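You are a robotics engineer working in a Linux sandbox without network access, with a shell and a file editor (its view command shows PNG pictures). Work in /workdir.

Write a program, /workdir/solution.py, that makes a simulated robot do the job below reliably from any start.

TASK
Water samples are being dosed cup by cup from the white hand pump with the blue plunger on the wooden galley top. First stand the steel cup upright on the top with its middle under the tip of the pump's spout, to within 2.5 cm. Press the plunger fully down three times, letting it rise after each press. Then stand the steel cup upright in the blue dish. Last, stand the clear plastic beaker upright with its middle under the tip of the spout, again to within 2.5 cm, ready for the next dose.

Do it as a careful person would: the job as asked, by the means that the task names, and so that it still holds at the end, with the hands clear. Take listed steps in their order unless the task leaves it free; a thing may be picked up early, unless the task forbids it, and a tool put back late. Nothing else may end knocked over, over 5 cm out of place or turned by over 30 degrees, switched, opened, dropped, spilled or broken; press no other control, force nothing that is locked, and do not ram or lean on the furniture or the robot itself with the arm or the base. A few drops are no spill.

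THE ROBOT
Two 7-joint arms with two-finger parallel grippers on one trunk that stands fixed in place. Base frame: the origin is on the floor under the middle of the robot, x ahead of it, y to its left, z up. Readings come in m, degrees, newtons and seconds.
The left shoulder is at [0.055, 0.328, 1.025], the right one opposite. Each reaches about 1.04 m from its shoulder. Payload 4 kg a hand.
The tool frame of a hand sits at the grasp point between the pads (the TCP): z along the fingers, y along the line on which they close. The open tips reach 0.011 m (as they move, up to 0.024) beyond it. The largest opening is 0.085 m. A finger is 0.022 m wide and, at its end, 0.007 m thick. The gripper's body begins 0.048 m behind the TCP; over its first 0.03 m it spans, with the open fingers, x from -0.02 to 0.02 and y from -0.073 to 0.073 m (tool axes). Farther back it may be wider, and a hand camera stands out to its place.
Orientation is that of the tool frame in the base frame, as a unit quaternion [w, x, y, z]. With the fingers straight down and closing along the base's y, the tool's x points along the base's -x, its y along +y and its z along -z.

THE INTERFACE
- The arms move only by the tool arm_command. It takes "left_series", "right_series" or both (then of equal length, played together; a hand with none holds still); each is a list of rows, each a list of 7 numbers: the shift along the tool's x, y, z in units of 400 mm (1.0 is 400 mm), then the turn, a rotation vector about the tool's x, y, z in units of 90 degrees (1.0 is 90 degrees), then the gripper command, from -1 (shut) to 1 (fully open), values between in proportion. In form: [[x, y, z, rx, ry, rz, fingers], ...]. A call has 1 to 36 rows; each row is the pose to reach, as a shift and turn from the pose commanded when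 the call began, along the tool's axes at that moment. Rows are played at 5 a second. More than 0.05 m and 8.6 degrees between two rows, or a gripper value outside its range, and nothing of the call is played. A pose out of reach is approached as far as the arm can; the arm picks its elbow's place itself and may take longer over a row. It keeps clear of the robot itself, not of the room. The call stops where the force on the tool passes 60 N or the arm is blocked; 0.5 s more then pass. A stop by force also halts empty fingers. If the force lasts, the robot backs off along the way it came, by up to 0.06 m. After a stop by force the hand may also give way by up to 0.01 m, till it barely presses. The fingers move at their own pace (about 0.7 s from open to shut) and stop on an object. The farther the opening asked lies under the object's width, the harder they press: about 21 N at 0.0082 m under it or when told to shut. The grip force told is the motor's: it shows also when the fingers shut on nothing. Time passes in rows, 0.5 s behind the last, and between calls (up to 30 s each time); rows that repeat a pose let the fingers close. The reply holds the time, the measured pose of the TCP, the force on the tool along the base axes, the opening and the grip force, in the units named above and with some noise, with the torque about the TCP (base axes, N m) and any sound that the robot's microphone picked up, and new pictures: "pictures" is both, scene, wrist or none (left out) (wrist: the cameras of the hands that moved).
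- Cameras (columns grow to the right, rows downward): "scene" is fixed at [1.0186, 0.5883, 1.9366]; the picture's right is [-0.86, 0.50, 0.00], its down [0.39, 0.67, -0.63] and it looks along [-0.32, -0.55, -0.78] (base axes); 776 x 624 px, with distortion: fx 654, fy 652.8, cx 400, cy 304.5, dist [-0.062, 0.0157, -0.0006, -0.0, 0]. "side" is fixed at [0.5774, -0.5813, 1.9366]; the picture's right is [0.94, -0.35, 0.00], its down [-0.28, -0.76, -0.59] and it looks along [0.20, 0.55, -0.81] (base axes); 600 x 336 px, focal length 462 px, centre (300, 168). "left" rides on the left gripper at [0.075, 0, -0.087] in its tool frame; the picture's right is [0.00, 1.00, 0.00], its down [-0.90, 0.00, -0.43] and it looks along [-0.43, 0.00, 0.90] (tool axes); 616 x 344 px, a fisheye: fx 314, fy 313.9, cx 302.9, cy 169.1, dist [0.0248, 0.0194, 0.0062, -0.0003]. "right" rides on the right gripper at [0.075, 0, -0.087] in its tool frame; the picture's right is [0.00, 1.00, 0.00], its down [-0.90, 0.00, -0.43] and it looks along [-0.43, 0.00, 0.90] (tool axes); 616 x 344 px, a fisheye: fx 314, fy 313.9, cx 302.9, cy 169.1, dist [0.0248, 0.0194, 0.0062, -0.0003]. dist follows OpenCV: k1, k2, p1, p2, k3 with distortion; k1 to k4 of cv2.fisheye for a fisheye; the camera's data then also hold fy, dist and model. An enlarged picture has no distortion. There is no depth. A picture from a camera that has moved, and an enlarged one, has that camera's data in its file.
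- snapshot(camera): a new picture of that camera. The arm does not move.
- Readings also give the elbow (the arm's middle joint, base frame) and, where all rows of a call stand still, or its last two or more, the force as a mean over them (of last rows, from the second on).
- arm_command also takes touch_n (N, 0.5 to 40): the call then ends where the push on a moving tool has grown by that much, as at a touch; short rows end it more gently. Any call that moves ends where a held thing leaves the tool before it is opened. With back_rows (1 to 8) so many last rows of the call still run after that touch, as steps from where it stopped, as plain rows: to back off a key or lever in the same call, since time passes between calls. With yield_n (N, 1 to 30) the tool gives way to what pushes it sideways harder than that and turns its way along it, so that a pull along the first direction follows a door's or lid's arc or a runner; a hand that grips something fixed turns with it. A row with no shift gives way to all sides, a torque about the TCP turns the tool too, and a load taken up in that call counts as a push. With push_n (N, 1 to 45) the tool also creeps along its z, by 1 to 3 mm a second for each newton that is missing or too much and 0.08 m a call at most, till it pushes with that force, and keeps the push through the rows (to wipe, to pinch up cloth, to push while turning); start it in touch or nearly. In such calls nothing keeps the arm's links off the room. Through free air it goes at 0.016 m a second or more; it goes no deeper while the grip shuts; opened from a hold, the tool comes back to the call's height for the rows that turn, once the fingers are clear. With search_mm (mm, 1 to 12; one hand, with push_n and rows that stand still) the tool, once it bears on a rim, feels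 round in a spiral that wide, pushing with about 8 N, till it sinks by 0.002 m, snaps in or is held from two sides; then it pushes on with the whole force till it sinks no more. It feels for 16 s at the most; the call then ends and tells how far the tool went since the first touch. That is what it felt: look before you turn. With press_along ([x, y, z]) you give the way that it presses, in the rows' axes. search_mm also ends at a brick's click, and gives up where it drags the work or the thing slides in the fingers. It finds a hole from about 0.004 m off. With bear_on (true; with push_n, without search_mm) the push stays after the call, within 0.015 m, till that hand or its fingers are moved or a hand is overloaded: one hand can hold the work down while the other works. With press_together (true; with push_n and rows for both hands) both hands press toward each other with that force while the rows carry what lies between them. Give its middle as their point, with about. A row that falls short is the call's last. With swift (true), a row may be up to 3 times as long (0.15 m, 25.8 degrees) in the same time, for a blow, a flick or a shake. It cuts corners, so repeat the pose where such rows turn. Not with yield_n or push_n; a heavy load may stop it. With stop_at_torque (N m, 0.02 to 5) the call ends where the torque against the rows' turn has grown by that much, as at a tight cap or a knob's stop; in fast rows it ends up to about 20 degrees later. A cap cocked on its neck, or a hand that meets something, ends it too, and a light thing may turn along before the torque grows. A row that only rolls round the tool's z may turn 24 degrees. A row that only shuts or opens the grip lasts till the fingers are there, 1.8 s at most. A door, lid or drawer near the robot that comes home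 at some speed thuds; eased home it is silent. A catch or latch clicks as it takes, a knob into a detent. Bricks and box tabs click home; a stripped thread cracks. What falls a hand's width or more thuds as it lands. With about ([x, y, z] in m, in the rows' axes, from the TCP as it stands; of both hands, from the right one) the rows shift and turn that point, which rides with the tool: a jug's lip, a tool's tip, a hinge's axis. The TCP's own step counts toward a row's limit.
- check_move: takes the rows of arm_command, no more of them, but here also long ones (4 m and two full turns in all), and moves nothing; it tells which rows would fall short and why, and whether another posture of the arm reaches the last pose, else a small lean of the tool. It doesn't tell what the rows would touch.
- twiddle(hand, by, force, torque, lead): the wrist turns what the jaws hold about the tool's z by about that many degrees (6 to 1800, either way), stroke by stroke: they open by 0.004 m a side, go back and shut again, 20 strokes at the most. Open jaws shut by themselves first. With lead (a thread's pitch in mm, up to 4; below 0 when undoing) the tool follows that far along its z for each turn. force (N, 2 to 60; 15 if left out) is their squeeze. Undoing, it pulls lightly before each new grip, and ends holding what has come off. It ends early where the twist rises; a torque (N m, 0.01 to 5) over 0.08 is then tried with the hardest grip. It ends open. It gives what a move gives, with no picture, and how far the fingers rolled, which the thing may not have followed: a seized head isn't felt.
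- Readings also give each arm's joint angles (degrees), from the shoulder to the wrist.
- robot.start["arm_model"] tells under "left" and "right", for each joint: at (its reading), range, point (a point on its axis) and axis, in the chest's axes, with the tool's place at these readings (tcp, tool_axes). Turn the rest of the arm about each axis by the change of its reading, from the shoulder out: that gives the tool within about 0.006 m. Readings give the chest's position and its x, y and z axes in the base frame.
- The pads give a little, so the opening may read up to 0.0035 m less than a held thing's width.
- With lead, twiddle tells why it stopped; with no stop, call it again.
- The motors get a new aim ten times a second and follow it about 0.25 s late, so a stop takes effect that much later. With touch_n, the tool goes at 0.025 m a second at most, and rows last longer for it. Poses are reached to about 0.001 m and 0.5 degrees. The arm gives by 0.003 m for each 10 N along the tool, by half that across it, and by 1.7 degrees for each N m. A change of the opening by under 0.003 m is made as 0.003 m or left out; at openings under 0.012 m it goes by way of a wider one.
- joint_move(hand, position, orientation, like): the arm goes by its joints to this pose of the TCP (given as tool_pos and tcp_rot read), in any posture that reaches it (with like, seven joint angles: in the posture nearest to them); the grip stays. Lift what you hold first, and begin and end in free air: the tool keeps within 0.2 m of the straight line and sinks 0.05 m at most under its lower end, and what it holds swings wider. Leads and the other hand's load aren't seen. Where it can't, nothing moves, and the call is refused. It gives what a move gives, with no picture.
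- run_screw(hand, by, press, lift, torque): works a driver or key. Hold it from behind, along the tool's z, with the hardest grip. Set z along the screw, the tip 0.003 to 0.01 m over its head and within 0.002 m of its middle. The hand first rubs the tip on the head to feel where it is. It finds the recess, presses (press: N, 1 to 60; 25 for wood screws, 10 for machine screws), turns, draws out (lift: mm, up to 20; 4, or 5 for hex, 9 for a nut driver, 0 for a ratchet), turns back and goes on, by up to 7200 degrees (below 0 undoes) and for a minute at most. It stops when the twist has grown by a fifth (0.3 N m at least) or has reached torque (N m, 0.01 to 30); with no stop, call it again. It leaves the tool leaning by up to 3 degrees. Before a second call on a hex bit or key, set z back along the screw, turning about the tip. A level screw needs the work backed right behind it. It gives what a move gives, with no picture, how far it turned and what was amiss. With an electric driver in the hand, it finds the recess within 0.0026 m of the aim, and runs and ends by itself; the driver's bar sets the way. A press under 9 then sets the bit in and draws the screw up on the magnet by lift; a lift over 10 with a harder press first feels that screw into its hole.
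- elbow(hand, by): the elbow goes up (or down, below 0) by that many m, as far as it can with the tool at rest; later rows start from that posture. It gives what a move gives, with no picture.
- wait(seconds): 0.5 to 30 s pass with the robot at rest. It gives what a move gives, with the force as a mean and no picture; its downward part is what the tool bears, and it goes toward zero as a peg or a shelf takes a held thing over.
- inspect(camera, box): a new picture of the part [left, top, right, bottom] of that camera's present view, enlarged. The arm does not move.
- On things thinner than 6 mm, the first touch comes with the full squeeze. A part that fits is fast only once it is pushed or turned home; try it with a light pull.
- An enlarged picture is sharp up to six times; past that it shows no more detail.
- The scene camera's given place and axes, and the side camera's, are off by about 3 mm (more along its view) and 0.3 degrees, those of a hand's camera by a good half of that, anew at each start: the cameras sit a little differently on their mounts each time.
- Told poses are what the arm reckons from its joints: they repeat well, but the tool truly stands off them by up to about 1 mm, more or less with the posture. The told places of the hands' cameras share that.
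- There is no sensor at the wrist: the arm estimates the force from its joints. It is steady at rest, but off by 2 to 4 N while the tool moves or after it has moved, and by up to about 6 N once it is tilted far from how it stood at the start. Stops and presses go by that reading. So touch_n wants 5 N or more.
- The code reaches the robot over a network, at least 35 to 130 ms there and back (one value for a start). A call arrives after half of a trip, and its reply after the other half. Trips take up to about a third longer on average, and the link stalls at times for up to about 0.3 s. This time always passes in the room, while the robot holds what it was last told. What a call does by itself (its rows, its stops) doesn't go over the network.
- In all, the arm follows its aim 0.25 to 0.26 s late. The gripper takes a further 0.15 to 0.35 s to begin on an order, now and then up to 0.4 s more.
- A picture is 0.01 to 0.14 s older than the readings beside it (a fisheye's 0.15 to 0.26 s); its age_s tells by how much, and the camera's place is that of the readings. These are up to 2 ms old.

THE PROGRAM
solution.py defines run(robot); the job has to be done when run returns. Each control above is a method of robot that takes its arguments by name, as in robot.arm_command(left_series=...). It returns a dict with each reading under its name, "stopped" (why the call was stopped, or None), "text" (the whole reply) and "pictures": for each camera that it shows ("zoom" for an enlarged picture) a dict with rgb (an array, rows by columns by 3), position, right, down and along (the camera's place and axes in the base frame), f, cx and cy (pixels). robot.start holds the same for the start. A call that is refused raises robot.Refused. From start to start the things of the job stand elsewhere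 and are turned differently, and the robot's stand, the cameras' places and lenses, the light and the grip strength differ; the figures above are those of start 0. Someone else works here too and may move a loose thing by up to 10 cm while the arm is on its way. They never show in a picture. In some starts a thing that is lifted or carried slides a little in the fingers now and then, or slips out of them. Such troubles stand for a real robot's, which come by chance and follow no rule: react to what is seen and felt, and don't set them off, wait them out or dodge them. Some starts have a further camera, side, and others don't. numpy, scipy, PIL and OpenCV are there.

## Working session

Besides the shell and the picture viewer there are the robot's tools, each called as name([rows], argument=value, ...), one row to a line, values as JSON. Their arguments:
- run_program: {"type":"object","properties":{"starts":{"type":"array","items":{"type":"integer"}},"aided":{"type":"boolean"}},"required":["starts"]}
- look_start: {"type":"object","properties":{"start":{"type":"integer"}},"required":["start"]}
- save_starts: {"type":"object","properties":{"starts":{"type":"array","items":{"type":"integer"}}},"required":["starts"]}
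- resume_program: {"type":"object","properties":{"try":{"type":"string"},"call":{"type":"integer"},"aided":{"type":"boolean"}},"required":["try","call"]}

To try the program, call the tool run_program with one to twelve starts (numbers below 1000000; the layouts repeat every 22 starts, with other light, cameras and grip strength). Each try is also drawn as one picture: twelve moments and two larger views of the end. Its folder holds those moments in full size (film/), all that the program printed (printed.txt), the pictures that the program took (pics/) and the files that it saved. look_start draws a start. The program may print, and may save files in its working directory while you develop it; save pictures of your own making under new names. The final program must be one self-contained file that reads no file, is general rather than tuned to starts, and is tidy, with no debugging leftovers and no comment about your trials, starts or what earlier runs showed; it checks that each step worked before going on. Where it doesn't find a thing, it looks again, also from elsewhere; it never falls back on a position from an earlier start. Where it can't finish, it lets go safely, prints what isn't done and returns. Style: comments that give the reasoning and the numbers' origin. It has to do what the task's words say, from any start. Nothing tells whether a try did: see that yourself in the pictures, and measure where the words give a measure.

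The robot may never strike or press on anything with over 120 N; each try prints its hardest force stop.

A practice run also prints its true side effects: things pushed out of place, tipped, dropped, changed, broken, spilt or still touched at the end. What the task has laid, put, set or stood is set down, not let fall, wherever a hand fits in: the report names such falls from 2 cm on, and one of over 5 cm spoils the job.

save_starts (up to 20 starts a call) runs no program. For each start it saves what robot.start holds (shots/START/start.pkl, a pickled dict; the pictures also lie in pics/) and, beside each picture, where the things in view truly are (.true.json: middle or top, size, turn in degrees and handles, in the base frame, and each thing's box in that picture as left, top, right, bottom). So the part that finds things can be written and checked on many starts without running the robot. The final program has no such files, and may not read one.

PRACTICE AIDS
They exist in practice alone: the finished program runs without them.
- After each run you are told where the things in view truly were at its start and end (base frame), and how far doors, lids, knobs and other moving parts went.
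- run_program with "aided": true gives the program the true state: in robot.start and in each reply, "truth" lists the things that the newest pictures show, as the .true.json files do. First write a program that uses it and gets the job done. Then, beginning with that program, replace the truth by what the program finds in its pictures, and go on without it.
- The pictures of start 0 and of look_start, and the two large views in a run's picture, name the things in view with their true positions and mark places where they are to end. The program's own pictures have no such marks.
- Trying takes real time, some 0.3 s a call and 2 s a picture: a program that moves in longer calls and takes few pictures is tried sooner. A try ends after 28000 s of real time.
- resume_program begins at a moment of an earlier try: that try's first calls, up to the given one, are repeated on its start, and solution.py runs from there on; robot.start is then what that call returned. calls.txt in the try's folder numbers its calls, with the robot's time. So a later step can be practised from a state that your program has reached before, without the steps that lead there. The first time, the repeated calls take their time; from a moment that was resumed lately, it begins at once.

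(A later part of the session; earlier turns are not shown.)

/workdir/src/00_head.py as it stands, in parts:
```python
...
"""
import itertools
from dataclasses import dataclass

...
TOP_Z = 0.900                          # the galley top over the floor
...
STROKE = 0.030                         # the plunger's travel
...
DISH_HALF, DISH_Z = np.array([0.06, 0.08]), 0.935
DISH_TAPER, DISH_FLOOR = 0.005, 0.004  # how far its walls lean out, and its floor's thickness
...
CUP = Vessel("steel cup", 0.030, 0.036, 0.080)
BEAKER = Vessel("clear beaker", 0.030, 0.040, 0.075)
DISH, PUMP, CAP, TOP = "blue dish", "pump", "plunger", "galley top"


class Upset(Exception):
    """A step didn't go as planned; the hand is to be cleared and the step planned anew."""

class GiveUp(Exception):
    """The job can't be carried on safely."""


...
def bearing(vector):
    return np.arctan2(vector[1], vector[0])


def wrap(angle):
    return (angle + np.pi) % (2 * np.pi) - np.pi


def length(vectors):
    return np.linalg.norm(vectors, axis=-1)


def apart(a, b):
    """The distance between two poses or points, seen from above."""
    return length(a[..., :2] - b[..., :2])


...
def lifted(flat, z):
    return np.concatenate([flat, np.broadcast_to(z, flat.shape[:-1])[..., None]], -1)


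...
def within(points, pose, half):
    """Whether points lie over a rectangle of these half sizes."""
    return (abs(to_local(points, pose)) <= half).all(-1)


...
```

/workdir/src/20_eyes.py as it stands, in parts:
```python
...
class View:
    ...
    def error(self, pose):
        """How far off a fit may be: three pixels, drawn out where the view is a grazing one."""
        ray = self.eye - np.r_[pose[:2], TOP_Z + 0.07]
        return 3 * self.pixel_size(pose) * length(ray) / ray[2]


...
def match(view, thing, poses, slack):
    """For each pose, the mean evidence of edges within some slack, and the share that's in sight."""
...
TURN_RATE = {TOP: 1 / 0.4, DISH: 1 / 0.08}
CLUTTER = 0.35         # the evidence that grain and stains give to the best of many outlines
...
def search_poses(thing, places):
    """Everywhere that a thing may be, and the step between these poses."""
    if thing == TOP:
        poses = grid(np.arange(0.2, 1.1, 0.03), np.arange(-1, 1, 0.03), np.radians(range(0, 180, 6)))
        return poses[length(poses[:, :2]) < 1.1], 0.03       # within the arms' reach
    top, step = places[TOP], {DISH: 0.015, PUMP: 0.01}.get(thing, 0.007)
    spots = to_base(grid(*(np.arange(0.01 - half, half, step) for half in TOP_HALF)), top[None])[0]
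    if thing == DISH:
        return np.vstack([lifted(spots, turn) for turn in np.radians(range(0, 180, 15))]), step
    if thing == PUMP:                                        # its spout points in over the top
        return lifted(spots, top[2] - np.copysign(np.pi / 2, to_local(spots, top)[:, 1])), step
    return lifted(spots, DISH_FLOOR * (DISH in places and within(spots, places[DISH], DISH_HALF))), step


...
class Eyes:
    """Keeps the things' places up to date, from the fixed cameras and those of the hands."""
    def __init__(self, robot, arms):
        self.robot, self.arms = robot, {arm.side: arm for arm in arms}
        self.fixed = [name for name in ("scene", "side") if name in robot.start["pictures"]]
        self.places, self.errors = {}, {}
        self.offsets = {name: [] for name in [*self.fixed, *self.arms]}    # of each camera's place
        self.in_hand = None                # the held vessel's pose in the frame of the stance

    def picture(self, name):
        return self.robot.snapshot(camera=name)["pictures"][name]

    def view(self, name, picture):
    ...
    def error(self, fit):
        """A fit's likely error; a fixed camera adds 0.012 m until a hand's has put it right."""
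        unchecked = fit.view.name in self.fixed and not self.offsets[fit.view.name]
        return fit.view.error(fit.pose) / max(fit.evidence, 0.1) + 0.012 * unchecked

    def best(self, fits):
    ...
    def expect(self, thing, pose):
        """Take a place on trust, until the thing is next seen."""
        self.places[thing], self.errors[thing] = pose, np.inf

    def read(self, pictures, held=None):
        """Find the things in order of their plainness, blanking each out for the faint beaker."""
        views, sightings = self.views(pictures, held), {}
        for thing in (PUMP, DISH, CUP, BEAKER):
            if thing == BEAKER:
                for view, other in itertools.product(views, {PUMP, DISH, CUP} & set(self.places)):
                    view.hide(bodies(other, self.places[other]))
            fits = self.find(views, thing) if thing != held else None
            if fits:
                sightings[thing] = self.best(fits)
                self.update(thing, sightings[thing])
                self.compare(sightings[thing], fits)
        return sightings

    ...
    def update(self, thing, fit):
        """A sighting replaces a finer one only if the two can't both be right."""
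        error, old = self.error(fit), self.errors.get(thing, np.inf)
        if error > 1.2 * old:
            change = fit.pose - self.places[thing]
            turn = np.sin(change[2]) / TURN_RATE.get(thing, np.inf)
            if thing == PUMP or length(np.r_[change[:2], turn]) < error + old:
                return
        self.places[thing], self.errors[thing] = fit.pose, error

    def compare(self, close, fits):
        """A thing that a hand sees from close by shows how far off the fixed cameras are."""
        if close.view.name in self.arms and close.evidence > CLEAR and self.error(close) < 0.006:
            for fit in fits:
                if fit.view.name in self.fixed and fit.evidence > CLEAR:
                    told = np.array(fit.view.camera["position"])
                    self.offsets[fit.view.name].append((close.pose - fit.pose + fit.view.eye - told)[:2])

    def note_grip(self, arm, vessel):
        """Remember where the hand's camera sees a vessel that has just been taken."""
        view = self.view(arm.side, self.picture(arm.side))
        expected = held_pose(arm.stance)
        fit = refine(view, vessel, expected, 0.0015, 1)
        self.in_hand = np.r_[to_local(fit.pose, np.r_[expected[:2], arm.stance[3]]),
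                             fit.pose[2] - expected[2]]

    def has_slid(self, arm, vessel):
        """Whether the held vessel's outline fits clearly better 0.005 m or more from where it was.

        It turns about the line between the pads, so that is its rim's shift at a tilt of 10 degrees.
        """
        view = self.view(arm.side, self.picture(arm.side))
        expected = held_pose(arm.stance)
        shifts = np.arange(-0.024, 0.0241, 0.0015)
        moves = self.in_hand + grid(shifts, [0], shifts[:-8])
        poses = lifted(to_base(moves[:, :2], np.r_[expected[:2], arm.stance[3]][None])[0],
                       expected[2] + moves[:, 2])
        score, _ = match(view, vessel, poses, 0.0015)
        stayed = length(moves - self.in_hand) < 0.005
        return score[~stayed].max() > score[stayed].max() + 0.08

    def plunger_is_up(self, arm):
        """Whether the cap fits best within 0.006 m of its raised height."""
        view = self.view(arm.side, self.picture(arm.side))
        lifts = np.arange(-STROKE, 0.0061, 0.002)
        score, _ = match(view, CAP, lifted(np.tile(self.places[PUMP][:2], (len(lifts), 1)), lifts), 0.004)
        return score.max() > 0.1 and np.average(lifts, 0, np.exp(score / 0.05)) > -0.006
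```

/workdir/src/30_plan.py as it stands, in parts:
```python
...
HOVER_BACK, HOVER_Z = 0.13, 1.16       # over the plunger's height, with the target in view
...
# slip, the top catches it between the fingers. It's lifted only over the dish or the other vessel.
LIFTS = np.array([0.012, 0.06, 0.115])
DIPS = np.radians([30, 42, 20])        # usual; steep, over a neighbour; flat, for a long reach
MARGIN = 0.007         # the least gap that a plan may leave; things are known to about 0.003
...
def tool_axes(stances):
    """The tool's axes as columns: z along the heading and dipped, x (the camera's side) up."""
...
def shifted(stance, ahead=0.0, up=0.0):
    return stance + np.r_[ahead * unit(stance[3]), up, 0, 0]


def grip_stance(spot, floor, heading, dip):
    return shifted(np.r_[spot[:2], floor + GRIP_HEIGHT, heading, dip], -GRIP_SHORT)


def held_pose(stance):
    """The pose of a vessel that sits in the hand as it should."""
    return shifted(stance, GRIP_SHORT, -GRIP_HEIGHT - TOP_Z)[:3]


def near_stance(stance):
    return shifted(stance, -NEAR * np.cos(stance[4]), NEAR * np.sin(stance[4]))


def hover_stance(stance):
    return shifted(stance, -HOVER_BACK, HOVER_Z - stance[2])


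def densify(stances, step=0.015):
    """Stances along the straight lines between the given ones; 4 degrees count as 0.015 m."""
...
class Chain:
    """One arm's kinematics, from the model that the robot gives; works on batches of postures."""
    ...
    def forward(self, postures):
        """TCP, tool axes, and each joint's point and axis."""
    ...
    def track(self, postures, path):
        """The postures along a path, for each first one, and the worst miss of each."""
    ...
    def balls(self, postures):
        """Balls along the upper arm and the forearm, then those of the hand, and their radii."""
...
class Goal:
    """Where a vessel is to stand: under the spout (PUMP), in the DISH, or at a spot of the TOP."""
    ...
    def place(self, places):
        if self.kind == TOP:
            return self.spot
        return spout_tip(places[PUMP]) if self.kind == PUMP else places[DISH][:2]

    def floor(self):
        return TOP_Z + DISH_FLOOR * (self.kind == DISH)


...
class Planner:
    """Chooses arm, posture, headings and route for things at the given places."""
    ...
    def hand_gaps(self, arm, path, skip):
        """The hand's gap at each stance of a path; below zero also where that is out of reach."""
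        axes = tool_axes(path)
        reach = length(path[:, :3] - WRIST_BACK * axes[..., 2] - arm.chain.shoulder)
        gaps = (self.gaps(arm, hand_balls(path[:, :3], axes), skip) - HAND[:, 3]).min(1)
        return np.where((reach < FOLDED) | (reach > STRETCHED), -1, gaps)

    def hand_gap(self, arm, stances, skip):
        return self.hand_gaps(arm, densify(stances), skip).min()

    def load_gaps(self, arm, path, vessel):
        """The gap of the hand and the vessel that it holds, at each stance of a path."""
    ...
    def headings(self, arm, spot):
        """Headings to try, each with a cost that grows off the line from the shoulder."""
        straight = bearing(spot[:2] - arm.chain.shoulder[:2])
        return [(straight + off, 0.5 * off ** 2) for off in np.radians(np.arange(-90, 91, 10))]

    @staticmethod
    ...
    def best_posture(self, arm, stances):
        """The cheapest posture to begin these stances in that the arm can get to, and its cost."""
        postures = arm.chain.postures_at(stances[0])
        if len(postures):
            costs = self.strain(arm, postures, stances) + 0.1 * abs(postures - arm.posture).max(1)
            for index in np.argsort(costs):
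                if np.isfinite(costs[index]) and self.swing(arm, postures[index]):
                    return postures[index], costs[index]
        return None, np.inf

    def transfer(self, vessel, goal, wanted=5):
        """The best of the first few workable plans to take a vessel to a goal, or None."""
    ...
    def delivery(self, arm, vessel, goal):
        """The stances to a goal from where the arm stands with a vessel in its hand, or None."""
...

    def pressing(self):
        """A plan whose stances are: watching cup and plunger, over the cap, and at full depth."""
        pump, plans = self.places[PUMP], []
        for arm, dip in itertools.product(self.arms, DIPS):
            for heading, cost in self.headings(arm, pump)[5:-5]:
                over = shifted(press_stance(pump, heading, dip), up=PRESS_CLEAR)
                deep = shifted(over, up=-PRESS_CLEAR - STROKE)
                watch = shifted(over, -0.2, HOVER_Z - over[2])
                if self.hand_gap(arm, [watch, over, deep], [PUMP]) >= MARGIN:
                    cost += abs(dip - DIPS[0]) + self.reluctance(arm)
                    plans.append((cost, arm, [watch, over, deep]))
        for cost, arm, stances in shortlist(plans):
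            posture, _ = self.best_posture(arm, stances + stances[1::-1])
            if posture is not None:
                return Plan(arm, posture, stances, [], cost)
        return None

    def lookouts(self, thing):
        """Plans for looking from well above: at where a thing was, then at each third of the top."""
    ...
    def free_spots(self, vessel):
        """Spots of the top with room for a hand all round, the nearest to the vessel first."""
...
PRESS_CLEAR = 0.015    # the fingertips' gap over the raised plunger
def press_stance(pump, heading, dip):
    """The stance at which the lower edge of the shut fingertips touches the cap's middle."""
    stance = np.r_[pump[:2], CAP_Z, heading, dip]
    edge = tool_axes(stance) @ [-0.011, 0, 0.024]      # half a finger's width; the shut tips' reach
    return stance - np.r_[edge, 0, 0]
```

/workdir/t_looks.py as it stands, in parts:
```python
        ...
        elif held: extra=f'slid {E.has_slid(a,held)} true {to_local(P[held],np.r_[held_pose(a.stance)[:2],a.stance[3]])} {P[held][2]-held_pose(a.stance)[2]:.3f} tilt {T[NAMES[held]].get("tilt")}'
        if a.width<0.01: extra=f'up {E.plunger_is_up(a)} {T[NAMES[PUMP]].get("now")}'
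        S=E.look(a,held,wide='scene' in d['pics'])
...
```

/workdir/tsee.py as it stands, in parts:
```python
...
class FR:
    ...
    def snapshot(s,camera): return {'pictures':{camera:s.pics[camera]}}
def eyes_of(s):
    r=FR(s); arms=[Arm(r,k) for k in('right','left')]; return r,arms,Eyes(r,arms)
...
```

```bash
cd /workdir; cat > src/40_arm.py <<'E'


# -------------------------------------------------------------------------------------- moving

OPEN = 0.085           # the fingers' largest opening


class Arm:
    """One arm of the robot, moved by stances and postures."""

    def __init__(self, robot, side):
        self.robot, self.side = robot, side
        self.chain = Chain(robot.start, side)
        self.opening = OPEN                # as last asked of the fingers
        self.note(robot.start)
        self.settle_aim()
        self.idle = self.posture
        self.failed = []                   # plans that went wrong in the present step
        # Out of the other arm's way, the hand hangs over the place where it began.
        heading = bearing(self.pose[0] - self.chain.shoulder)
        self.rest = np.r_[self.pose[0][:2], HOVER_Z, heading, np.radians(70)]

    def note(self, reply):
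        def read(name):
            return np.array(reply[f"{self.side}_{name}"], float)
        self.pose = read("tool_pos"), Rotation.from_quat(np.roll(read("tcp_rot"), -1)).as_matrix()
        self.posture = np.radians(read("joint angles"))
        self.force, self.width, self.squeeze = map(read, ("ft_force", "width", "grip_force"))
        self.stopped, self.heard = reply["stopped"], str(reply.get("heard", ""))

    def idle_balls(self):
        centres, radii = self.chain.balls(self.idle[None])
        return centres[0], radii

    def settle_aim(self):
        """Go on from where the tool really is, so that small misses don't add up."""
        position, axes = self.aim = self.pose
        self.stance = np.r_[position, bearing(axes[:, 1]) + np.pi / 2,
                            np.arctan2(-axes[2, 2], axes[2, 0])]

    def swing(self, postures):
        """Go by the joints, in pieces of 40 degrees at most, so as to keep to the checked line."""
        for posture in postures:
            start = self.posture
            count = int(np.ceil(abs(posture - start).max() / np.radians(40) - 0.01))
            for piece in np.linspace(start, posture, count + 1)[1:]:
                tcp, tool, _, _ = self.chain.forward(piece[None])
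                self.note(self.robot.joint_move(
                    hand=self.side, position=tcp[0].tolist(), like=np.degrees(piece).tolist(),
                    orientation=np.roll(Rotation.from_matrix(tool[0]).as_quat(), 1).tolist()))
                self.settle_aim()
                if self.stopped:
                    raise Upset(self.stopped)

    def play(self, stances, **options):
        """One call with these stances as its rows; they count from the pose last commanded."""
        position, axes = self.aim
        wanted = tool_axes(stances)
        rows = np.c_[(stances[:, :3] - position) @ axes / 0.4,
                     Rotation.from_matrix(axes.T @ wanted).as_rotvec() / (np.pi / 2),
                     np.full(len(stances), 2 * self.opening / OPEN - 1)]
        self.note(self.robot.arm_command(**{f"{self.side}_series": rows.tolist()}, **options))
        self.aim, self.stance = (stances[-1, :3], wanted[-1]), stances[-1]
        if self.stopped:
            self.settle_aim()

    def move(self, stances, speed=0.15):
        """Straight moves that each start and end gently, with no joint over 35 degrees a second."""
        rows, posture, start = [], self.posture, self.stance
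        for goal in stances:
            path = densify([start, goal], 0.01)
            trail = self.chain.track(posture[None], path)[0][0]
            # Rows come five a second; 0.215 m weighs a turn against a shift as densify does.
            effort = np.max([length(np.diff(path[:, :3], axis=0)) / (speed / 5),
                             0.215 * abs(np.diff(path[:, 3:], axis=0)).max(1) / (speed / 5),
                             abs(np.diff(trail, axis=0)).max(1) / np.radians(7)], 0) + 1e-6
            count = int(np.ceil(effort.sum() * np.pi / 2))
            eased = effort.sum() * (1 - np.cos(np.linspace(0, np.pi, count + 1)[1:])) / 2
            rows += zip(*(np.interp(eased, np.r_[0, effort.cumsum()], part) for part in path.T))
            posture, start = trail[-1], path[-1]
        for chunk in np.array_split(np.array(rows), -(-len(rows) // 36)):
            self.play(chunk)
            if self.stopped:
                raise Upset(self.stopped)
        miss = length(self.pose[0] - self.aim[0])
        self.settle_aim()
        if miss > 0.01:
            raise Upset("the arm fell short")

    def feel(self, goal):
        """Go straight to a stance at 0.015 m a second, or to a touch of 6 N: the force reading
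        can be 4 N off. Tells whether the hand was stopped."""
        self.play(densify([self.stance, goal], 0.003)[1:37], touch_n=6)
        return bool(self.stopped)

    def set_opening(self, opening):
        if opening != self.opening:
            self.opening = opening
            self.play(np.array([self.stance] * 3))

    def grasp(self, vessel):
        """Shut on a vessel, then ask for just 0.004 m under its width. That presses as hard, but
        should the vessel slip, the fingers don't follow it up and flick it over."""
        self.set_opening(0)
        if not 2 * vessel.foot < self.width < 2 * vessel.rim + 0.002:
            raise Upset(f"the fingers shut to {self.width:.3f} m, not on the {vessel}")
        self.set_opening(self.width - 0.004)

    def grips(self):
        """A grip presses with about 20 N; fingers that have got to their opening, with none."""
        return self.opening < OPEN and self.squeeze > 5

    def wait(self, seconds):
        self.note(self.robot.wait(seconds=seconds))
E
cat > src/50_job.py <<'E'


# ------------------------------------------------------------------------------------- the job

PRESSES = 3
ATTEMPTS = 45          # an undisturbed job takes 5 to 8; the rest are for slips and moved things
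REGRIPS = 6            # after so many, a vessel that has slid a little is carried on as it is
PLACED = 0.015         # of the 0.025 m that's allowed under the spout; the rest is for the eyes
LEG = 0.1              # a vessel is carried so far between two looks,
CARRY_SPEED = 0.06     # and so slowly (m/s) that the dose lies still and a slip doesn't tip it
UNDER_SPOUT, IN_DISH = Goal(PUMP), Goal(DISH)


def cut_into_legs(stances):
    """A way in legs that each end after 0.04 m or more, as lists of stances."""
    legs, path = [[]], densify(stances, LEG)
    last = path[0]
    for stance in path[1:]:
        legs[-1].append(stance)
        if length(stance[:3] - last[:3]) > 0.04:
            legs.append([])
            last = stance
    return [leg for leg in legs if leg]


class Job:
    """The task as a loop: clear the hand, look, and do the first step that's still undone."""

    def __init__(self, robot):
        self.robot = robot
        self.arms = [Arm(robot, side) for side in ("right", "left")]
        self.eyes = Eyes(robot, self.arms)
        self.places = self.eyes.places
        self.planner = Planner(self.arms, self.places)
        self.arm = self.plan = None        # the arm that is out over the top, and its plan
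        self.low = False                   # whether its hand is down among the things
        self.held = None                   # the vessel between its fingers
        self.unsure = set()                # things that have to be seen before going on
        self.slipped = set()               # vessels that have fallen and not been set down since
        self.presses = self.regrips = 0

    def steps_left(self):
        """What is still to do, in the task's order, in words and as something to call."""
        dosing = self.presses < PRESSES
        steps = [(dosing and not self.stands(CUP, UNDER_SPOUT), "stand the cup under the spout",
                  lambda: self.bring(CUP, UNDER_SPOUT)),
                 (dosing, f"press the plunger ({self.presses} of {PRESSES} done)", self.dose),
                 (dosing or not self.stands(CUP, IN_DISH), "stand the cup in the dish",
                  lambda: self.bring(CUP, IN_DISH)),
                 (dosing or not self.stands(BEAKER, UNDER_SPOUT),
                  "stand the beaker under the spout", lambda: self.bring(BEAKER, UNDER_SPOUT))]
        return [step[1:] for step in steps if step[0]]

    def stands(self, vessel, goal):
        """Whether a vessel has been seen standing at a goal since it was last set down."""
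        if {vessel, goal.kind} - set(self.places) or vessel in self.unsure | self.slipped:
            return False
        if goal.kind == DISH:              # a cup that is farther out leans on the wall
            return within(self.places[vessel], self.places[DISH], DISH_HALF - vessel.foot)
        return apart(self.places[vessel], goal.place(self.places)) < PLACED

    def run(self):
        self.survey()
        for _ in range(ATTEMPTS):
            try:
                self.clear_hand()
                if self.unsure:
                    self.seek(min(self.unsure, key=THINGS.index))
                elif self.steps_left():
                    self.steps_left()[0][1]()
                else:
                    return
            except Moved:
                pass
            except (Upset, self.robot.Refused) as upset:
                print(f"Planning anew: {upset}.")
                if self.plan:
                    self.plan.arm.failed.append(self.plan)
        raise GiveUp("too much has gone wrong")

    # Looking

    def survey(self):
        """Find the top and its things. Raised hands see more of it, and hide other parts."""
        pictures = self.robot.start["pictures"]
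        for _ in range(3):
            self.eyes.survey(pictures)
            if TOP in self.places:
                self.unsure = set(THINGS) - set(self.places)
                return
            for arm in self.arms:
                arm.move([shifted(arm.stance, up=0.07)])
                arm.idle = arm.posture
            pictures = {name: self.eyes.picture(name) for name in pictures}
        raise GiveUp(f"the {TOP} is nowhere to be seen")

    def look(self, wide=True):
        seen = self.eyes.look(self.arm, self.held, wide)
        self.unsure -= set(seen)
        return seen

    def seek(self, thing):
        """Look for a thing from one place after another."""
        for plan in self.planner.lookouts(thing):
            self.begin(plan)
            if thing in self.look():
                return
        raise GiveUp(f"the {thing} is nowhere to be seen standing")

    # Getting a hand to its work and away again

    def begin(self, plan):
        """Bring an arm to the start of a plan, once the other one is out of the way."""
        if self.arm not in (None, plan.arm):
            idle = self.arm
            self.swing(idle, self.planner.best_posture(idle, [idle.rest, idle.rest])[0])
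            idle.idle = idle.posture
        self.arm, self.plan = plan.arm, plan
        if abs(plan.posture - plan.arm.posture).max() > 0.1:
            self.swing(plan.arm, plan.posture)
        plan.arm.move(plan.approach[:1])

    def swing(self, arm, posture):
        way = posture is not None and self.planner.swing(arm, posture)
        if not way:
            raise Upset(f"the {arm.side} arm has no clear way")
        arm.swing(way)

    def clear_hand(self):
        """Put down what is still held, take the hand up out of the way, and look from there."""
        if self.held:
            if self.arm.grips():
                self.put_aside()
            elif self.arm.opening < OPEN:
                self.slipped.add(self.held)
                self.arm.wait(1.5)         # between the fingers it comes to rest upright
            self.let_go()
        if self.low:
            self.arm.set_opening(OPEN)
            self.arm.move([self.planner.way_up(self.arm)])
            self.low = False
            self.look()

    def let_go(self):
        """Open and back off. The vessel has to be seen again, and so has the cup."""
        arm, vessel = self.arm, self.held
        arm.set_opening(OPEN)
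        spot = held_pose(arm.stance)[:2]
        self.eyes.expect(vessel, lifted(spot, floor_at(spot, self.places)))
        self.held = None
        self.unsure.add(vessel)
        arm.move([near_stance(arm.stance)], 0.06)
        self.look(wide=False)
        self.unsure |= {vessel, CUP}

    # Moving a vessel

    def bring(self, vessel, goal):
        plan = self.planner.transfer(vessel, goal)
        if plan is None:
            detour = self.planner.detour(vessel, goal)
            if detour is None:
                raise GiveUp(f"there is no clear way to take the {vessel} to the {goal.kind}")
            vessel, goal = detour
            plan = self.planner.transfer(vessel, goal)
        self.take(vessel, plan)
        self.deliver(vessel, goal)
        self.arm.failed.clear()

    def take(self, vessel, plan):
        """Close in by stages, aiming anew at each, since the vessel may be moved meanwhile."""
        arm, planned = plan.arm, plan.approach[-1]
        self.begin(plan)
        grip = self.aim_at(vessel, planned)
        self.low = True
        arm.move([0.3 * hover_stance(grip) + 0.7 * near_stance(grip)])     # still over its rim
        arm.move([near_stance(self.aim_at(vessel, planned))], 0.08)
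        grip = self.aim_at(vessel, planned)
        self.held = vessel
        arm.move([near_stance(grip), grip], 0.05)
        arm.grasp(vessel)
        self.eyes.note_grip(arm, vessel)

    def aim_at(self, vessel, planned):
        """The stance to grip a vessel where it's now seen, as long as the plan holds for that."""
        self.eyes.expect(vessel, self.places[vessel])
        if vessel not in self.look(wide=not self.low):
            self.unsure.add(vessel)
            raise Upset(f"the {vessel} isn't to be seen from here")
        pose = self.places[vessel]
        grip = grip_stance(pose, TOP_Z + pose[2], *planned[3:])
        gap = self.planner.hand_gap(self.arm, [self.arm.stance, near_stance(grip), grip], [vessel])
        if apart(grip, planned) > 0.015 or gap < MARGIN / 2:
            raise Moved
        return grip

    def deliver(self, vessel, goal):
        """Carry the held vessel leg by leg, watching the way and the grip, and set it down."""
        arm, known = self.arm, {}
        for _ in range(ATTEMPTS):
            if any(change(thing, self.places[thing], known.get(thing, np.inf)) > 0.005
                   for thing in THINGS if thing != vessel):
                way = self.planner.delivery(arm, vessel, goal)
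                if way is None:
                    raise Upset(f"there is no clear way on for the {vessel}")
                known, legs = dict(self.places), cut_into_legs([arm.stance] + way[:-1])
            if not legs:
                break
            arm.move(legs.pop(0), CARRY_SPEED)
            self.look()
            if not arm.grips():
                raise Upset(f"the {vessel} has slipped out")
            if legs and self.regrips < REGRIPS and self.eyes.has_slid(arm, vessel) \
                    and self.planner.room_below(arm, vessel) > 2 * MARGIN:
                self.regrips += 1
                raise Upset(f"the {vessel} has slid in the fingers")
        # Lowered from over the dish, it would meet the wall 0.031 m early; a slide is less.
        if self.lower(way[-1]) > 0.027:
            arm.move(way[-2:-1], CARRY_SPEED)
            raise Upset(f"the {vessel} came down on something")
        self.let_go()

    def put_aside(self):
        """Lower the held vessel where it is or, with no room there, on the nearest free spot."""
        arm, vessel = self.arm, self.held
        if self.planner.room_below(arm, vessel) < 0:
            ways = (self.planner.delivery(arm, vessel, Goal(TOP, spot))
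                    for spot in self.planner.free_spots(vessel)[:12])
            way = next(filter(None, ways), None)
            if way:
                arm.move(way[:-1], CARRY_SPEED)
        self.lower(standing(arm.stance))

    def lower(self, stand):
        """Lower the held vessel by feel till it stands; returns how much too early that was.

        An early touch counts once it's felt again at the same height: the vessel then hangs low.
        """
        arm = self.arm
        for _ in range(4):
            before = arm.stance[2]
            touched = arm.feel(shifted(stand, up=-0.012))
            if not arm.grips():
                raise Upset(f"the {self.held} has slipped out")
            if not touched or arm.stance[2] < stand[2] + 0.004 or arm.stance[2] > before - 0.002:
                break
        self.slipped.discard(self.held)
        return arm.stance[2] - stand[2]

    # Pumping

    def dose(self):
        """Press the plunger, as often as is left, while the cup is seen under the spout."""
        plan = self.planner.pressing()
        if plan is None:
            raise GiveUp(f"there is no clear way to the {CAP}")
        arm, watch = plan.arm, plan.approach[0]
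        self.begin(plan)
        self.watch_pump()
        while self.presses < PRESSES and self.stands(CUP, UNDER_SPOUT):
            over = shifted(press_stance(self.places[PUMP], *watch[3:]), up=PRESS_CLEAR)
            arm.set_opening(0)
            self.low = True
            arm.move([over])
            self.look()
            if self.stands(CUP, UNDER_SPOUT):
                self.press(over)
            arm.move([watch])
            self.low = False
            arm.set_opening(OPEN)          # shut, the fingers hide the cup from the hand's camera
            self.watch_pump()
        arm.failed.clear()

    def watch_pump(self):
        """See the cup, and wait for the plunger to have risen."""
        for _ in range(5):
            self.unsure.add(CUP)
            if CUP not in self.look():
                raise Upset(f"the {CUP} isn't to be seen from here")
            if not self.eyes.plunger_is_down(self.arm):
                return
            self.arm.wait(2)
        raise GiveUp(f"the {CAP} doesn't rise")

    def press(self, over):
        """One full stroke: to the pump's click, or to its depth against the spring's force.

        That force is some 20 N, under which the outstretched arm gives by about 0.024 m.
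        """
        arm, rest = self.arm, self.arm.force[2]
        bottom = shifted(over, up=-PRESS_CLEAR - STROKE)
        for give in (0.024, 0.032, 0.04):
            aim = shifted(bottom, up=-give)
            arm.play(np.vstack([densify([arm.stance, aim], 0.008)[1:], [aim] * 3]))
            push = arm.force[2] - rest
            down = "click" in arm.heard or (push > 10 and arm.pose[0][2] < bottom[2] + 0.001)
            if down or arm.stopped or not 10 < push < 40:
                break
        self.presses += down
        arm.move([over], 0.08)
        if not down:
            raise Upset(f"the {CAP} didn't go fully down")


def run(robot):
    job = Job(robot)
    try:
        job.run()
        print("Done: the dosed cup stands in the dish and the beaker under the spout.")
    except (GiveUp, Upset, robot.Refused) as reason:
        print(f"Stopping, since {reason}.")
        with contextlib.suppress(Upset, robot.Refused):
            job.clear_hand()
        print("Not done:", "; ".join(words for words, _ in job.steps_left()))
E
python - <<'E'
s=open('/workdir/src/00_head.py').read()
s=s.replace("import itertools\n","import contextlib\nimport itertools\n")
s=s.replace('''"plunger", "galley top"
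''','''"plunger", "galley top"
THINGS = (PUMP, DISH, CUP, BEAKER)     # from the plainest to the faintest
''')
s=s.replace('''class GiveUp(''','''class Moved(Exception):
    """Things aren't where the plan has them; it's to be made anew."""


class GiveUp(''')
s+='''

def floor_at(spots, places):
    """The lift of a vessel that stands at these spots: on the top, or on the dish's floor."""
    return DISH_FLOOR * (DISH in places and within(spots, places[DISH], DISH_HALF))


def change(thing, pose, other):
    """How far a thing's outline differs between two poses."""
    return apart(pose, other) + (thing == DISH) * DISH_HALF[1] * abs(np.sin(pose[2] - other[2]))
'''
open('/workdir/src/00_head.py','w').write(s)

s=open('/workdir/src/50_job.py').read()
s=s.replace('''        arm, known = self.arm, {}
''','''        arm, known = self.arm, None
''').replace('''            if any(change(thing, self.places[thing], known.get(thing, np.inf)) > 0.005
                   for thing in THINGS if thing != vessel):''','''            if not known or any(change(thing, self.places[thing], known[thing]) > 0.005
                                for thing in THINGS if thing != vessel):''')
open('/workdir/src/50_job.py','w').write(s)

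s=open('/workdir/src/30_plan.py').read()
s=s.replace("LIFTS = np.array([0.012, 0.06, 0.115])","LIFTS = np.array([0.012, 0.053, 0.115])")
s=s.replace('''def near_stance(''','''def standing(stance):
    """The stance at which the held vessel would stand on the top, straight below."""
    return shifted(stance, up=-held_pose(stance)[2])


def near_stance(''')
s=s.replace('''        """Headings to try, each with a cost that grows off the line from the shoulder."""
        straight = bearing(spot[:2] - arm.chain.shoulder[:2])
        return [(straight + off, 0.5 * off ** 2) for off in np.radians(np.arange(-90, 91, 10))]
''','''        """Headings to try; they cost more off the line from the shoulder, and where one failed."""
        offs = np.radians(np.arange(-90, 91, 10))
        headings = bearing(spot[:2] - arm.chain.shoulder[:2]) + offs
        failures = sum(abs(wrap(headings - plan.approach[0][3])) < 0.2 for plan in arm.failed)
        return list(zip(headings, 0.5 * offs ** 2 + failures))
''')
s=s.replace('''0.1 * abs(postures - arm.posture).max(1)
''','''0.1 * abs(postures - arm.posture).max(1)
            costs += sum(abs(postures - plan.posture).max(1) < 0.4 for plan in arm.failed)
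''')
s=s.replace('''    def pressing(self):''','''    def room_below(self, arm, vessel):
        """The gap that is left if the held vessel is set down where it is, and the hand leaves."""
        stand = standing(arm.stance)
        return min(self.load_gaps(arm, stand[None], vessel)[0],
                   self.hand_gap(arm, [stand, near_stance(stand), hover_stance(stand)], [vessel]))

    def way_up(self, arm):
        """A stance over everything for the empty hand: backward, unless there's more room else."""
        now = arm.stance
        ends = [shifted(now, -back, HOVER_Z - now[2]) for back in (0.074, 0.04, 0, 0.12)]
        return max(ends, key=lambda end: self.hand_gaps(arm, densify([now, end]), []).clip(
            max=MARGIN).sum())

    def pressing(self):''')
open('/workdir/src/30_plan.py','w').write(s)

s=open('/workdir/src/20_eyes.py').read()
s=s.replace("lifted(spots, DISH_FLOOR * (DISH in places and within(spots, places[DISH], DISH_HALF))), step","lifted(spots, floor_at(spots, places)), step")
s=s.replace("for thing in (PUMP, DISH, CUP, BEAKER):","for thing in THINGS:")
s=s.replace('''        self.in_hand = None                # the held vessel's pose in the frame of the stance

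    def picture(self, name):
        return self.robot.snapshot(camera=name)["pictures"][name]
''','''        self.latest = {}                   # each camera's newest picture
        self.in_hand = None                # the held vessel's pose in the frame of the stance

    def picture(self, name):
        reply = self.robot.snapshot(camera=name)
        for arm in self.arms.values():
            arm.note(reply)
        self.latest[name] = reply["pictures"][name]
        return self.latest[name]
''')
s=s.replace('''        """A fit's likely error; a fixed camera adds 0.012 m until a hand's has put it right."""
        unchecked = fit.view.name in self.fixed and not self.offsets[fit.view.name]
        return fit.view.error(fit.pose) / max(fit.evidence, 0.1) + 0.012 * unchecked
''','''        """A fit's likely error; a fixed camera adds 0.012 m until a hand's has put it right."""
        unchecked = fit.view.name in self.fixed and not self.offsets[fit.view.name]
        return (fit.view.error(fit.pose) + 0.002) / max(fit.evidence, 0.1) ** 2 + 0.012 * unchecked
''')
s=s.replace('''            change = fit.pose - self.places[thing]
            turn = np.sin(change[2]) / TURN_RATE.get(thing, np.inf)
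            if thing == PUMP or length(np.r_[change[:2], turn]) < error + old:
                return
        self.places''','''            if thing == PUMP or change(thing, fit.pose, self.places[thing]) < min(error, 0.02):
                return
        self.places''')
s=s.replace("self.error(close) < 0.006:","self.error(close) < 0.012:")
s=s.replace('''        It turns about the line between the pads, so that is its rim's shift at a tilt of 10 degrees.
        """
        view = self.view(arm.side, self.picture(arm.side))''','''        It turns about the line between the pads; that is its rim's shift at a tilt of 10 degrees.
        """
        view = self.view(arm.side, self.latest[arm.side])''')
a=s.index("    def plunger_is_up")
s=s[:a]+'''    def plunger_is_down(self, arm):
        """Whether the cap fits clearly better 0.008 m or more under its raised height."""
        view = self.view(arm.side, self.latest[arm.side])
        lifts = np.arange(-STROKE, 0.005, 0.002)
        poses = lifted(np.tile(self.places[PUMP][:2], (len(lifts), 1)), lifts)
        score, _ = match(view, CAP, poses, 0.004)
        return score[lifts < -0.008].max() > max(score[lifts > -0.005].max() + 0.15, CLUTTER)
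'''
open('/workdir/src/20_eyes.py','w').write(s)
E
python t_looks.py 7 2>&1 | tail -3; sed -i 's/E.plunger_is_up(a)/not E.plunger_is_down(a)/; s/held=BY.get(d\[.held.\]); r.pics=d\[.pics.\];/held=BY.get(d["held"]); r.pics=d["pics"]; E.latest.update(r.pics);/' t_looks.py; sed -i "s/^def eyes_of(s):/Arm_note=Arm.note\nArm.note=lambda s,r: Arm_note(s,r) if 'stopped' in r else None\ndef eyes_of(s):/" tsee.py
(python t_looks.py 0 1 2 3 4 5 > /tmp/p1.txt 2>&1 &  python t_looks.py 6 7 9 10 11 12 > /tmp/p2.txt 2>&1; wait); cat /tmp/p1.txt /tmp/p2.txt | grep -E '!!!|Error|slid True|offsets|z1.16.*up False'| cut -c1-190; cat /tmp/p1.txt /tmp/p2.txt | grep -E 'slid False.*tilt ([5-9]|[1-9][0-9])' | cut -c1-190
```

```text
  File "<string>", line 1071, in note
  File "<string>", line 1070, in read
KeyError: 'right_tool_pos'
offsets {'scene': array([0.006, 0.011]), 'right': np.float64(-0.0003), 'left': np.float64(0.0003)} {'scene': 9, 'right': 6, 'left': 2}
offsets {'scene': array([ 0.008, -0.003]), 'right': np.float64(0.0009), 'left': np.float64(-0.0014)} {'scene': 11, 'right': 10, 'left': 2}
offsets {'scene': array([0.005, 0.001]), 'left': np.float64(0.0005)} {'scene': 14, 'right': 0, 'left': 16}
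offsets {'scene': array([ 0.003, -0.014]), 'right': np.float64(0.0002), 'left': np.float64(0.0003)} {'scene': 6, 'right': 5, 'left': 2}
4 004 z0.96 w69 pump  4.0 r0.33 dish  3.3   -    cup held       aker  1.8   -   0.2s slid True true [-0.003  0.   ] -0.002 tilt 12
4 005 z0.96 w69 pump  4.0 r0.37 dish  3.3   -    cup held       aker  1.8   -   0.2s slid True true [-0.003  0.001] -0.001 tilt 12
4 029 z1.16 w85 pump  2.9 s0.85 dish  1.3 s0.93  cup  2.4 s0.86 aker 15.1 s0.74!!! 0.2s 
4 038 z0.96 w72 pump  3.5 r0.33 dish  1.3   -    cup  2.4   -   aker held       0.2s slid True true [0.    0.001] -0.003 tilt 84
offsets {'scene': array([-0.005, -0.003]), 'right': np.float64(-0.0004), 'left': np.float64(-0.0008)} {'scene': 12, 'right': 14, 'left': 2}
5 005 z1.16 w85 pump  3.2 s0.72 dish  6.0 s0.95  cup  1.5 r0.92 aker 26.5 s0.66!!! 0.2s 
5 006 z0.98 w85 pump  3.2   -   dish  6.0 r0.80  cup  0.5 r0.89 aker 26.5   -  !!! 0.4s 
5 007 z0.95 w85 pump  3.2   -   dish  6.0 r0.71  cup  0.5 r0.54 aker 26.5   -  !!! 0.4s 
5 008 z0.97 w69 pump  3.2   -   dish  6.0 r0.81  cup held       aker 26.5   -  !!! 0.4s in_hand [ 0.     0.002 -0.   ]
5 009 z0.96 w69 pump  3.2   -   dish  6.0   -    cup held       aker 26.5   -  !!! 0.4s slid False true [0.001 0.003] -0.002 tilt 0
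5 010 z0.96 w69 pump  3.2   -   dish  6.0   -    cup held       aker 26.5   -  !!! 0.3s slid False true [0.001 0.003] -0.002 tilt 0
5 011 z0.98 w85 pump  3.2   -   dish  6.0   -    cup  0.6 r0.83 aker 26.5   -  !!! 0.4s 
5 012 z1.16 w85 pump  2.5 r0.82 dish  4.5 s0.96  cup  0.6 r0.87 aker 26.5 s0.47!!! 0.7s 
5 013 z1.16 w 0 pump  2.5 r0.72 dish  2.9 s0.96  cup  0.6 s0.75 aker 24.4 s0.65!!! 0.3s up True -0.0
5 014 z1.13 w 0 pump  2.5   -   dish  2.9 r0.45  cup  0.6   -   aker 24.4   -  !!! 0.4s up True -0.0
5 015 z1.06 w 0 pump  2.5   -   dish  2.9 r0.34  cup  0.6   -   aker 24.4   -  !!! 0.4s up False 0.03
5 016 z1.16 w 0 pump  2.5 r0.68 dish  2.9 s0.96  cup  0.6 s0.74 aker 27.7 s0.62!!! 0.3s up True -0.0
5 017 z1.13 w 0 pump  2.5   -   dish  2.9 r0.45  cup  0.6   -   aker 27.7   -  !!! 0.4s up True -0.0
5 018 z1.06 w 0 pump  2.5   -   dish  2.9 r0.34  cup  0.6   -   aker 27.7   -  !!! 0.4s up False 0.03
5 019 z1.16 w 0 pump  2.5 r0.68 dish  2.9 s0.96  cup  0.6 s0.74 aker 28.2 s0.67!!! 0.3s up True -0.0
5 020 z1.13 w 0 pump  2.5   -   dish  2.9 r0.42  cup  0.6   -   aker 28.2   -  !!! 0.4s up True -0.0
5 021 z1.06 w 0 pump  2.5   -   dish  2.9 r0.34  cup  0.6   -   aker 28.2   -  !!! 0.4s up False 0.03
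5 022 z1.16 w 0 pump  2.5 r0.68 dish  2.9 s0.96  cup  0.6 s0.72 aker 28.1 s0.66!!! 0.3s up True -0.0
5 023 z1.16 w85 pump  2.5 s0.71 dish  2.9 s0.96  cup  0.6 r0.85 aker 16.2 r0.67!!! 0.2s 
5 024 z1.00 w85 pump  2.5   -   dish  2.9 r0.49  cup  0.6 r0.58 aker 16.2   -  !!! 0.4s 
5 025 z0.95 w85 pump  2.5   -   dish  2.9   -    cup  0.6 r0.40 aker 16.2   -  !!! 0.4s 
5 026 z1.01 w67 pump  2.5   -   dish  2.9 r0.49  cup held       aker 16.2   -  !!! 0.4s in_hand [0.002 0.001 0.003]
5 027 z1.01 w66 pump  2.5   -   dish  2.9   -    cup held       aker 16.2   -  !!! 0.3s slid True true [0.005 0.003] 0.008 tilt 10
5 028 z1.01 w66 pump  2.5   -   dish  2.9   -    cup held       aker 16.2   -  !!! 0.3s slid True true [0.005 0.003] 0.009 tilt 10
5 029 z0.99 w85 pump  2.5   -   dish  1.8 r0.70  cup  1.6 r0.84 aker 16.2   -  !!! 0.4s 
5 030 z1.16 w85 pump  2.5 s0.72 dish  2.5 r0.87  cup  1.6 r0.80 aker 16.2   -  !!! 0.2s 
offsets {'scene': array([0.006, 0.009]), 'right': np.float64(0.0001), 'left': np.float64(-0.0006)} {'scene': 15, 'right': 5, 'left': 2}
offsets {'scene': array([0.   , 0.002]), 'right': np.float64(0.0002), 'left': np.float64(-0.0008)} {'scene': 12, 'right': 11, 'left': 2}
7 004 z0.96 w69 pump  3.7 r0.34 dish  1.8   -    cup held       aker  1.2   -   0.3s slid True true [-0.001 -0.   ] -0.001 tilt 17
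7 005 z0.96 w69 pump  3.7 r0.37 dish  1.8   -    cup held       aker  1.2   -   0.3s slid True true [-0.     0.001] -0.001 tilt 18
7 013 z0.96 w69 pump  1.6 r0.35 dish  2.4   -    cup held       aker  0.4   -   0.3s slid True true [0.001 0.001] -0.001 tilt 17
offsets {'scene': array([ 0.004, -0.005]), 'right': np.float64(-0.0027)} {'scene': 17, 'right': 6, 'left': 0}
offsets {'scene': array([-0.001,  0.009]), 'left': np.float64(0.0002)} {'scene': 14, 'right': 0, 'left': 13}
10 030 z0.96 w76 pump  2.4   -   dish  0.5   -    cup  1.6   -   aker held       0.2s slid True true [-0.002 -0.001] -0.001 tilt 3
10 031 z0.96 w76 pump  2.4   -   dish  0.5   -    cup  1.6   -   aker held       0.2s slid True true [-0.002 -0.001] -0.001 tilt 3
offsets {'scene': array([-0.001,  0.008]), 'left': np.float64(-0.0012)} {'scene': 10, 'right': 0, 'left': 11}
offsets {'scene': array([-0.007,  0.007]), 'right': np.float64(-0.0004), 'left': np.float64(-0.0001)} {'scene': 8, 'right': 6, 'left': 2}
offsets {'scene': array([0.01 , 0.011]), 'right': np.float64(-0.0006), 'left': np.float64(0.0015)} {'scene': 20, 'right': 7, 'left': 2}
2 030 z0.96 w78 pump  1.7 l0.30 dish  3.2   -    cup  1.9   -   aker held       0.2s slid False true [0.011 0.002] -0.009 tilt 5
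4 039 z0.96 w72 pump  3.5 r0.38 dish  1.3   -    cup  2.4   -   aker held       0.2s slid False true [0.    0.002] -0.003 tilt 84
5 035 z0.96 w73 pump  2.5 r0.33 dish  2.5   -    cup  1.6   -   aker held       0.3s slid False true [0. 0.] -0.003 tilt 85
5 036 z0.96 w73 pump  2.5   -   dish  2.5   -    cup  1.6   -   aker held       0.3s slid False true [0. 0.] -0.003 tilt 85
10 004 z0.96 w68 pump  3.9 l0.30 dish  4.1   -    cup held       aker  1.7   -   0.3s slid False true [-0.004 -0.   ] -0.005 tilt 7
10 005 z0.96 w68 pump  3.9   -   dish  4.1   -    cup held       aker  1.7   -   0.3s slid False true [-0.004  0.   ] -0.005 tilt 7
```

```bash
cd /workdir; cat > src/dev_tail.py <<'E'


# ---- development logging
import pickle, traceback
np.set_printoptions(precision=4,suppress=True,linewidth=200)
_LOG=open('log.txt','w'); _T={}; _S={'t':0,'n':0}
_NAMES={CUP:'steel cup',BEAKER:'mixing beaker',DISH:'weighing dish',PUMP:'galley pump plunger'}
def _log(*a): print(*a,file=_LOG,flush=True)
_print=print
def print(*a,**k):
    _print(*a,**k)
    if 'file' not in k: _log('>>>',*a)
_note=Arm.note
def _n(self,reply):
    _note(self,reply); h=self.side; _S['t']=reply['time']
    for t in reply.get('truth') or []: _T[t['name']]=dict(t,t=reply['time'])
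Arm.note=_n
def _after(cls,name,fmt):
    f=getattr(cls,name)
    def g(self,*a,**k):
        try: r=f(self,*a,**k)
        except Exception as e: _log(f'{_S["t"]:6.1f}',name,'RAISES',repr(e)); raise
        m=fmt(self,a,r)
        if m: _log(f'{_S["t"]:6.1f}',name,m)
        return r
    setattr(cls,name,g)
def _st(s): return f'[{s[0]:.4f} {s[1]:.4f} {s[2]:.4f} h{np.degrees(s[3]):.0f} d{np.degrees(s[4]):.1f}]'
def _arm(a): return f'{a.side[0]} {_st(a.stance)} miss {length(a.pose[0]-a.aim[0])*1000:.1f} F {a.force} w {a.width:.4f} g {a.squeeze:.0f} q {np.degrees(a.posture).round().astype(int)} {a.heard} {(a.stopped or "")[:90]}'
_after(Arm,'play',lambda s,a,r:f'{len(a[0])} '+_arm(s))
_after(Arm,'swing',lambda s,a,r:_arm(s))
def _tr(th):
    t=_T.get(_NAMES[th]); return t
def _look(s,a,r):
    o=[]
    for th in THINGS:
        if th not in s.places: continue
        f=r.get(th); t=_tr(th); e=''
        if t: e=f' e{apart(np.array(t["centre"]),s.places[th])*1000:.0f}'+(f' tilt{t["tilt"]}' if t.get('tilt') else '')+('' if t['t']>_S['t']-3 else '?')
        o.append(f'{str(th)[-4:]} {s.places[th][0]:.3f},{s.places[th][1]:.3f} '+('held' if th==a[1] else f'{f.view.name[:2]}{f.evidence:.2f}' if f else '-')+e)
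    arm=a[0]; _S['n']+=1
    pickle.dump(dict(pics={k:s.latest[k] for k in [arm.side]+s.fixed*bool(a[2])},truth=[t for t in _T.values() if t['t']>_S['t']-3],stance=arm.stance,pose=arm.pose,side=arm.side,held=a[1] and a[1].name,width=arm.width,posture=arm.posture,places={str(k):v for k,v in s.places.items()},in_hand=s.in_hand),open(f'look{_S["n"]:03d}.pkl','wb'))
    return f'#{_S["n"]} '+' | '.join(o)
_after(Eyes,'look',_look)
_after(Eyes,'survey',lambda s,a,r:{str(k):v for k,v in s.places.items()})
_after(Eyes,'has_slid',lambda s,a,r:r and 'SLID')
_after(Eyes,'note_grip',lambda s,a,r:str(s.in_hand))
_after(Eyes,'plunger_is_down',lambda s,a,r:r and 'DOWN')
_after(Planner,'delivery',lambda s,a,r:' '.join(map(_st,r)) if r else 'NONE')
_after(Planner,'detour',lambda s,a,r:str(r))
_after(Job,'lower',lambda s,a,r:f'early {r*1000:.1f}')
_after(Job,'aim_at',lambda s,a,r:_st(r))
_b=Job.begin
def _begin(self,p): _log('== begin',p.arm.side,*map(_st,p.approach),'carry',*map(_st,p.carry),f'cost {p.cost:.2f} q',np.degrees(p.posture).round()); return _b(self,p)
Job.begin=_begin
_run=run
def run(robot):
    try: _run(robot)
    except Exception: print(traceback.format_exc())
    print('robot time',_S['t'],'looks',_S['n'])
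E
cat > build.sh <<'E'
#!/bin/sh
cd /workdir/src; cat 00_head.py 20_eyes.py 30_plan.py 40_arm.py 50_job.py $1 > ../solution.py; python -m pyflakes ../solution.py 2>/dev/null; python -c "import ast;ast.parse(open('/workdir/solution.py').read())"
E
chmod +x build.sh; ./build.sh dev_tail.py
```

```text
(no output)
```

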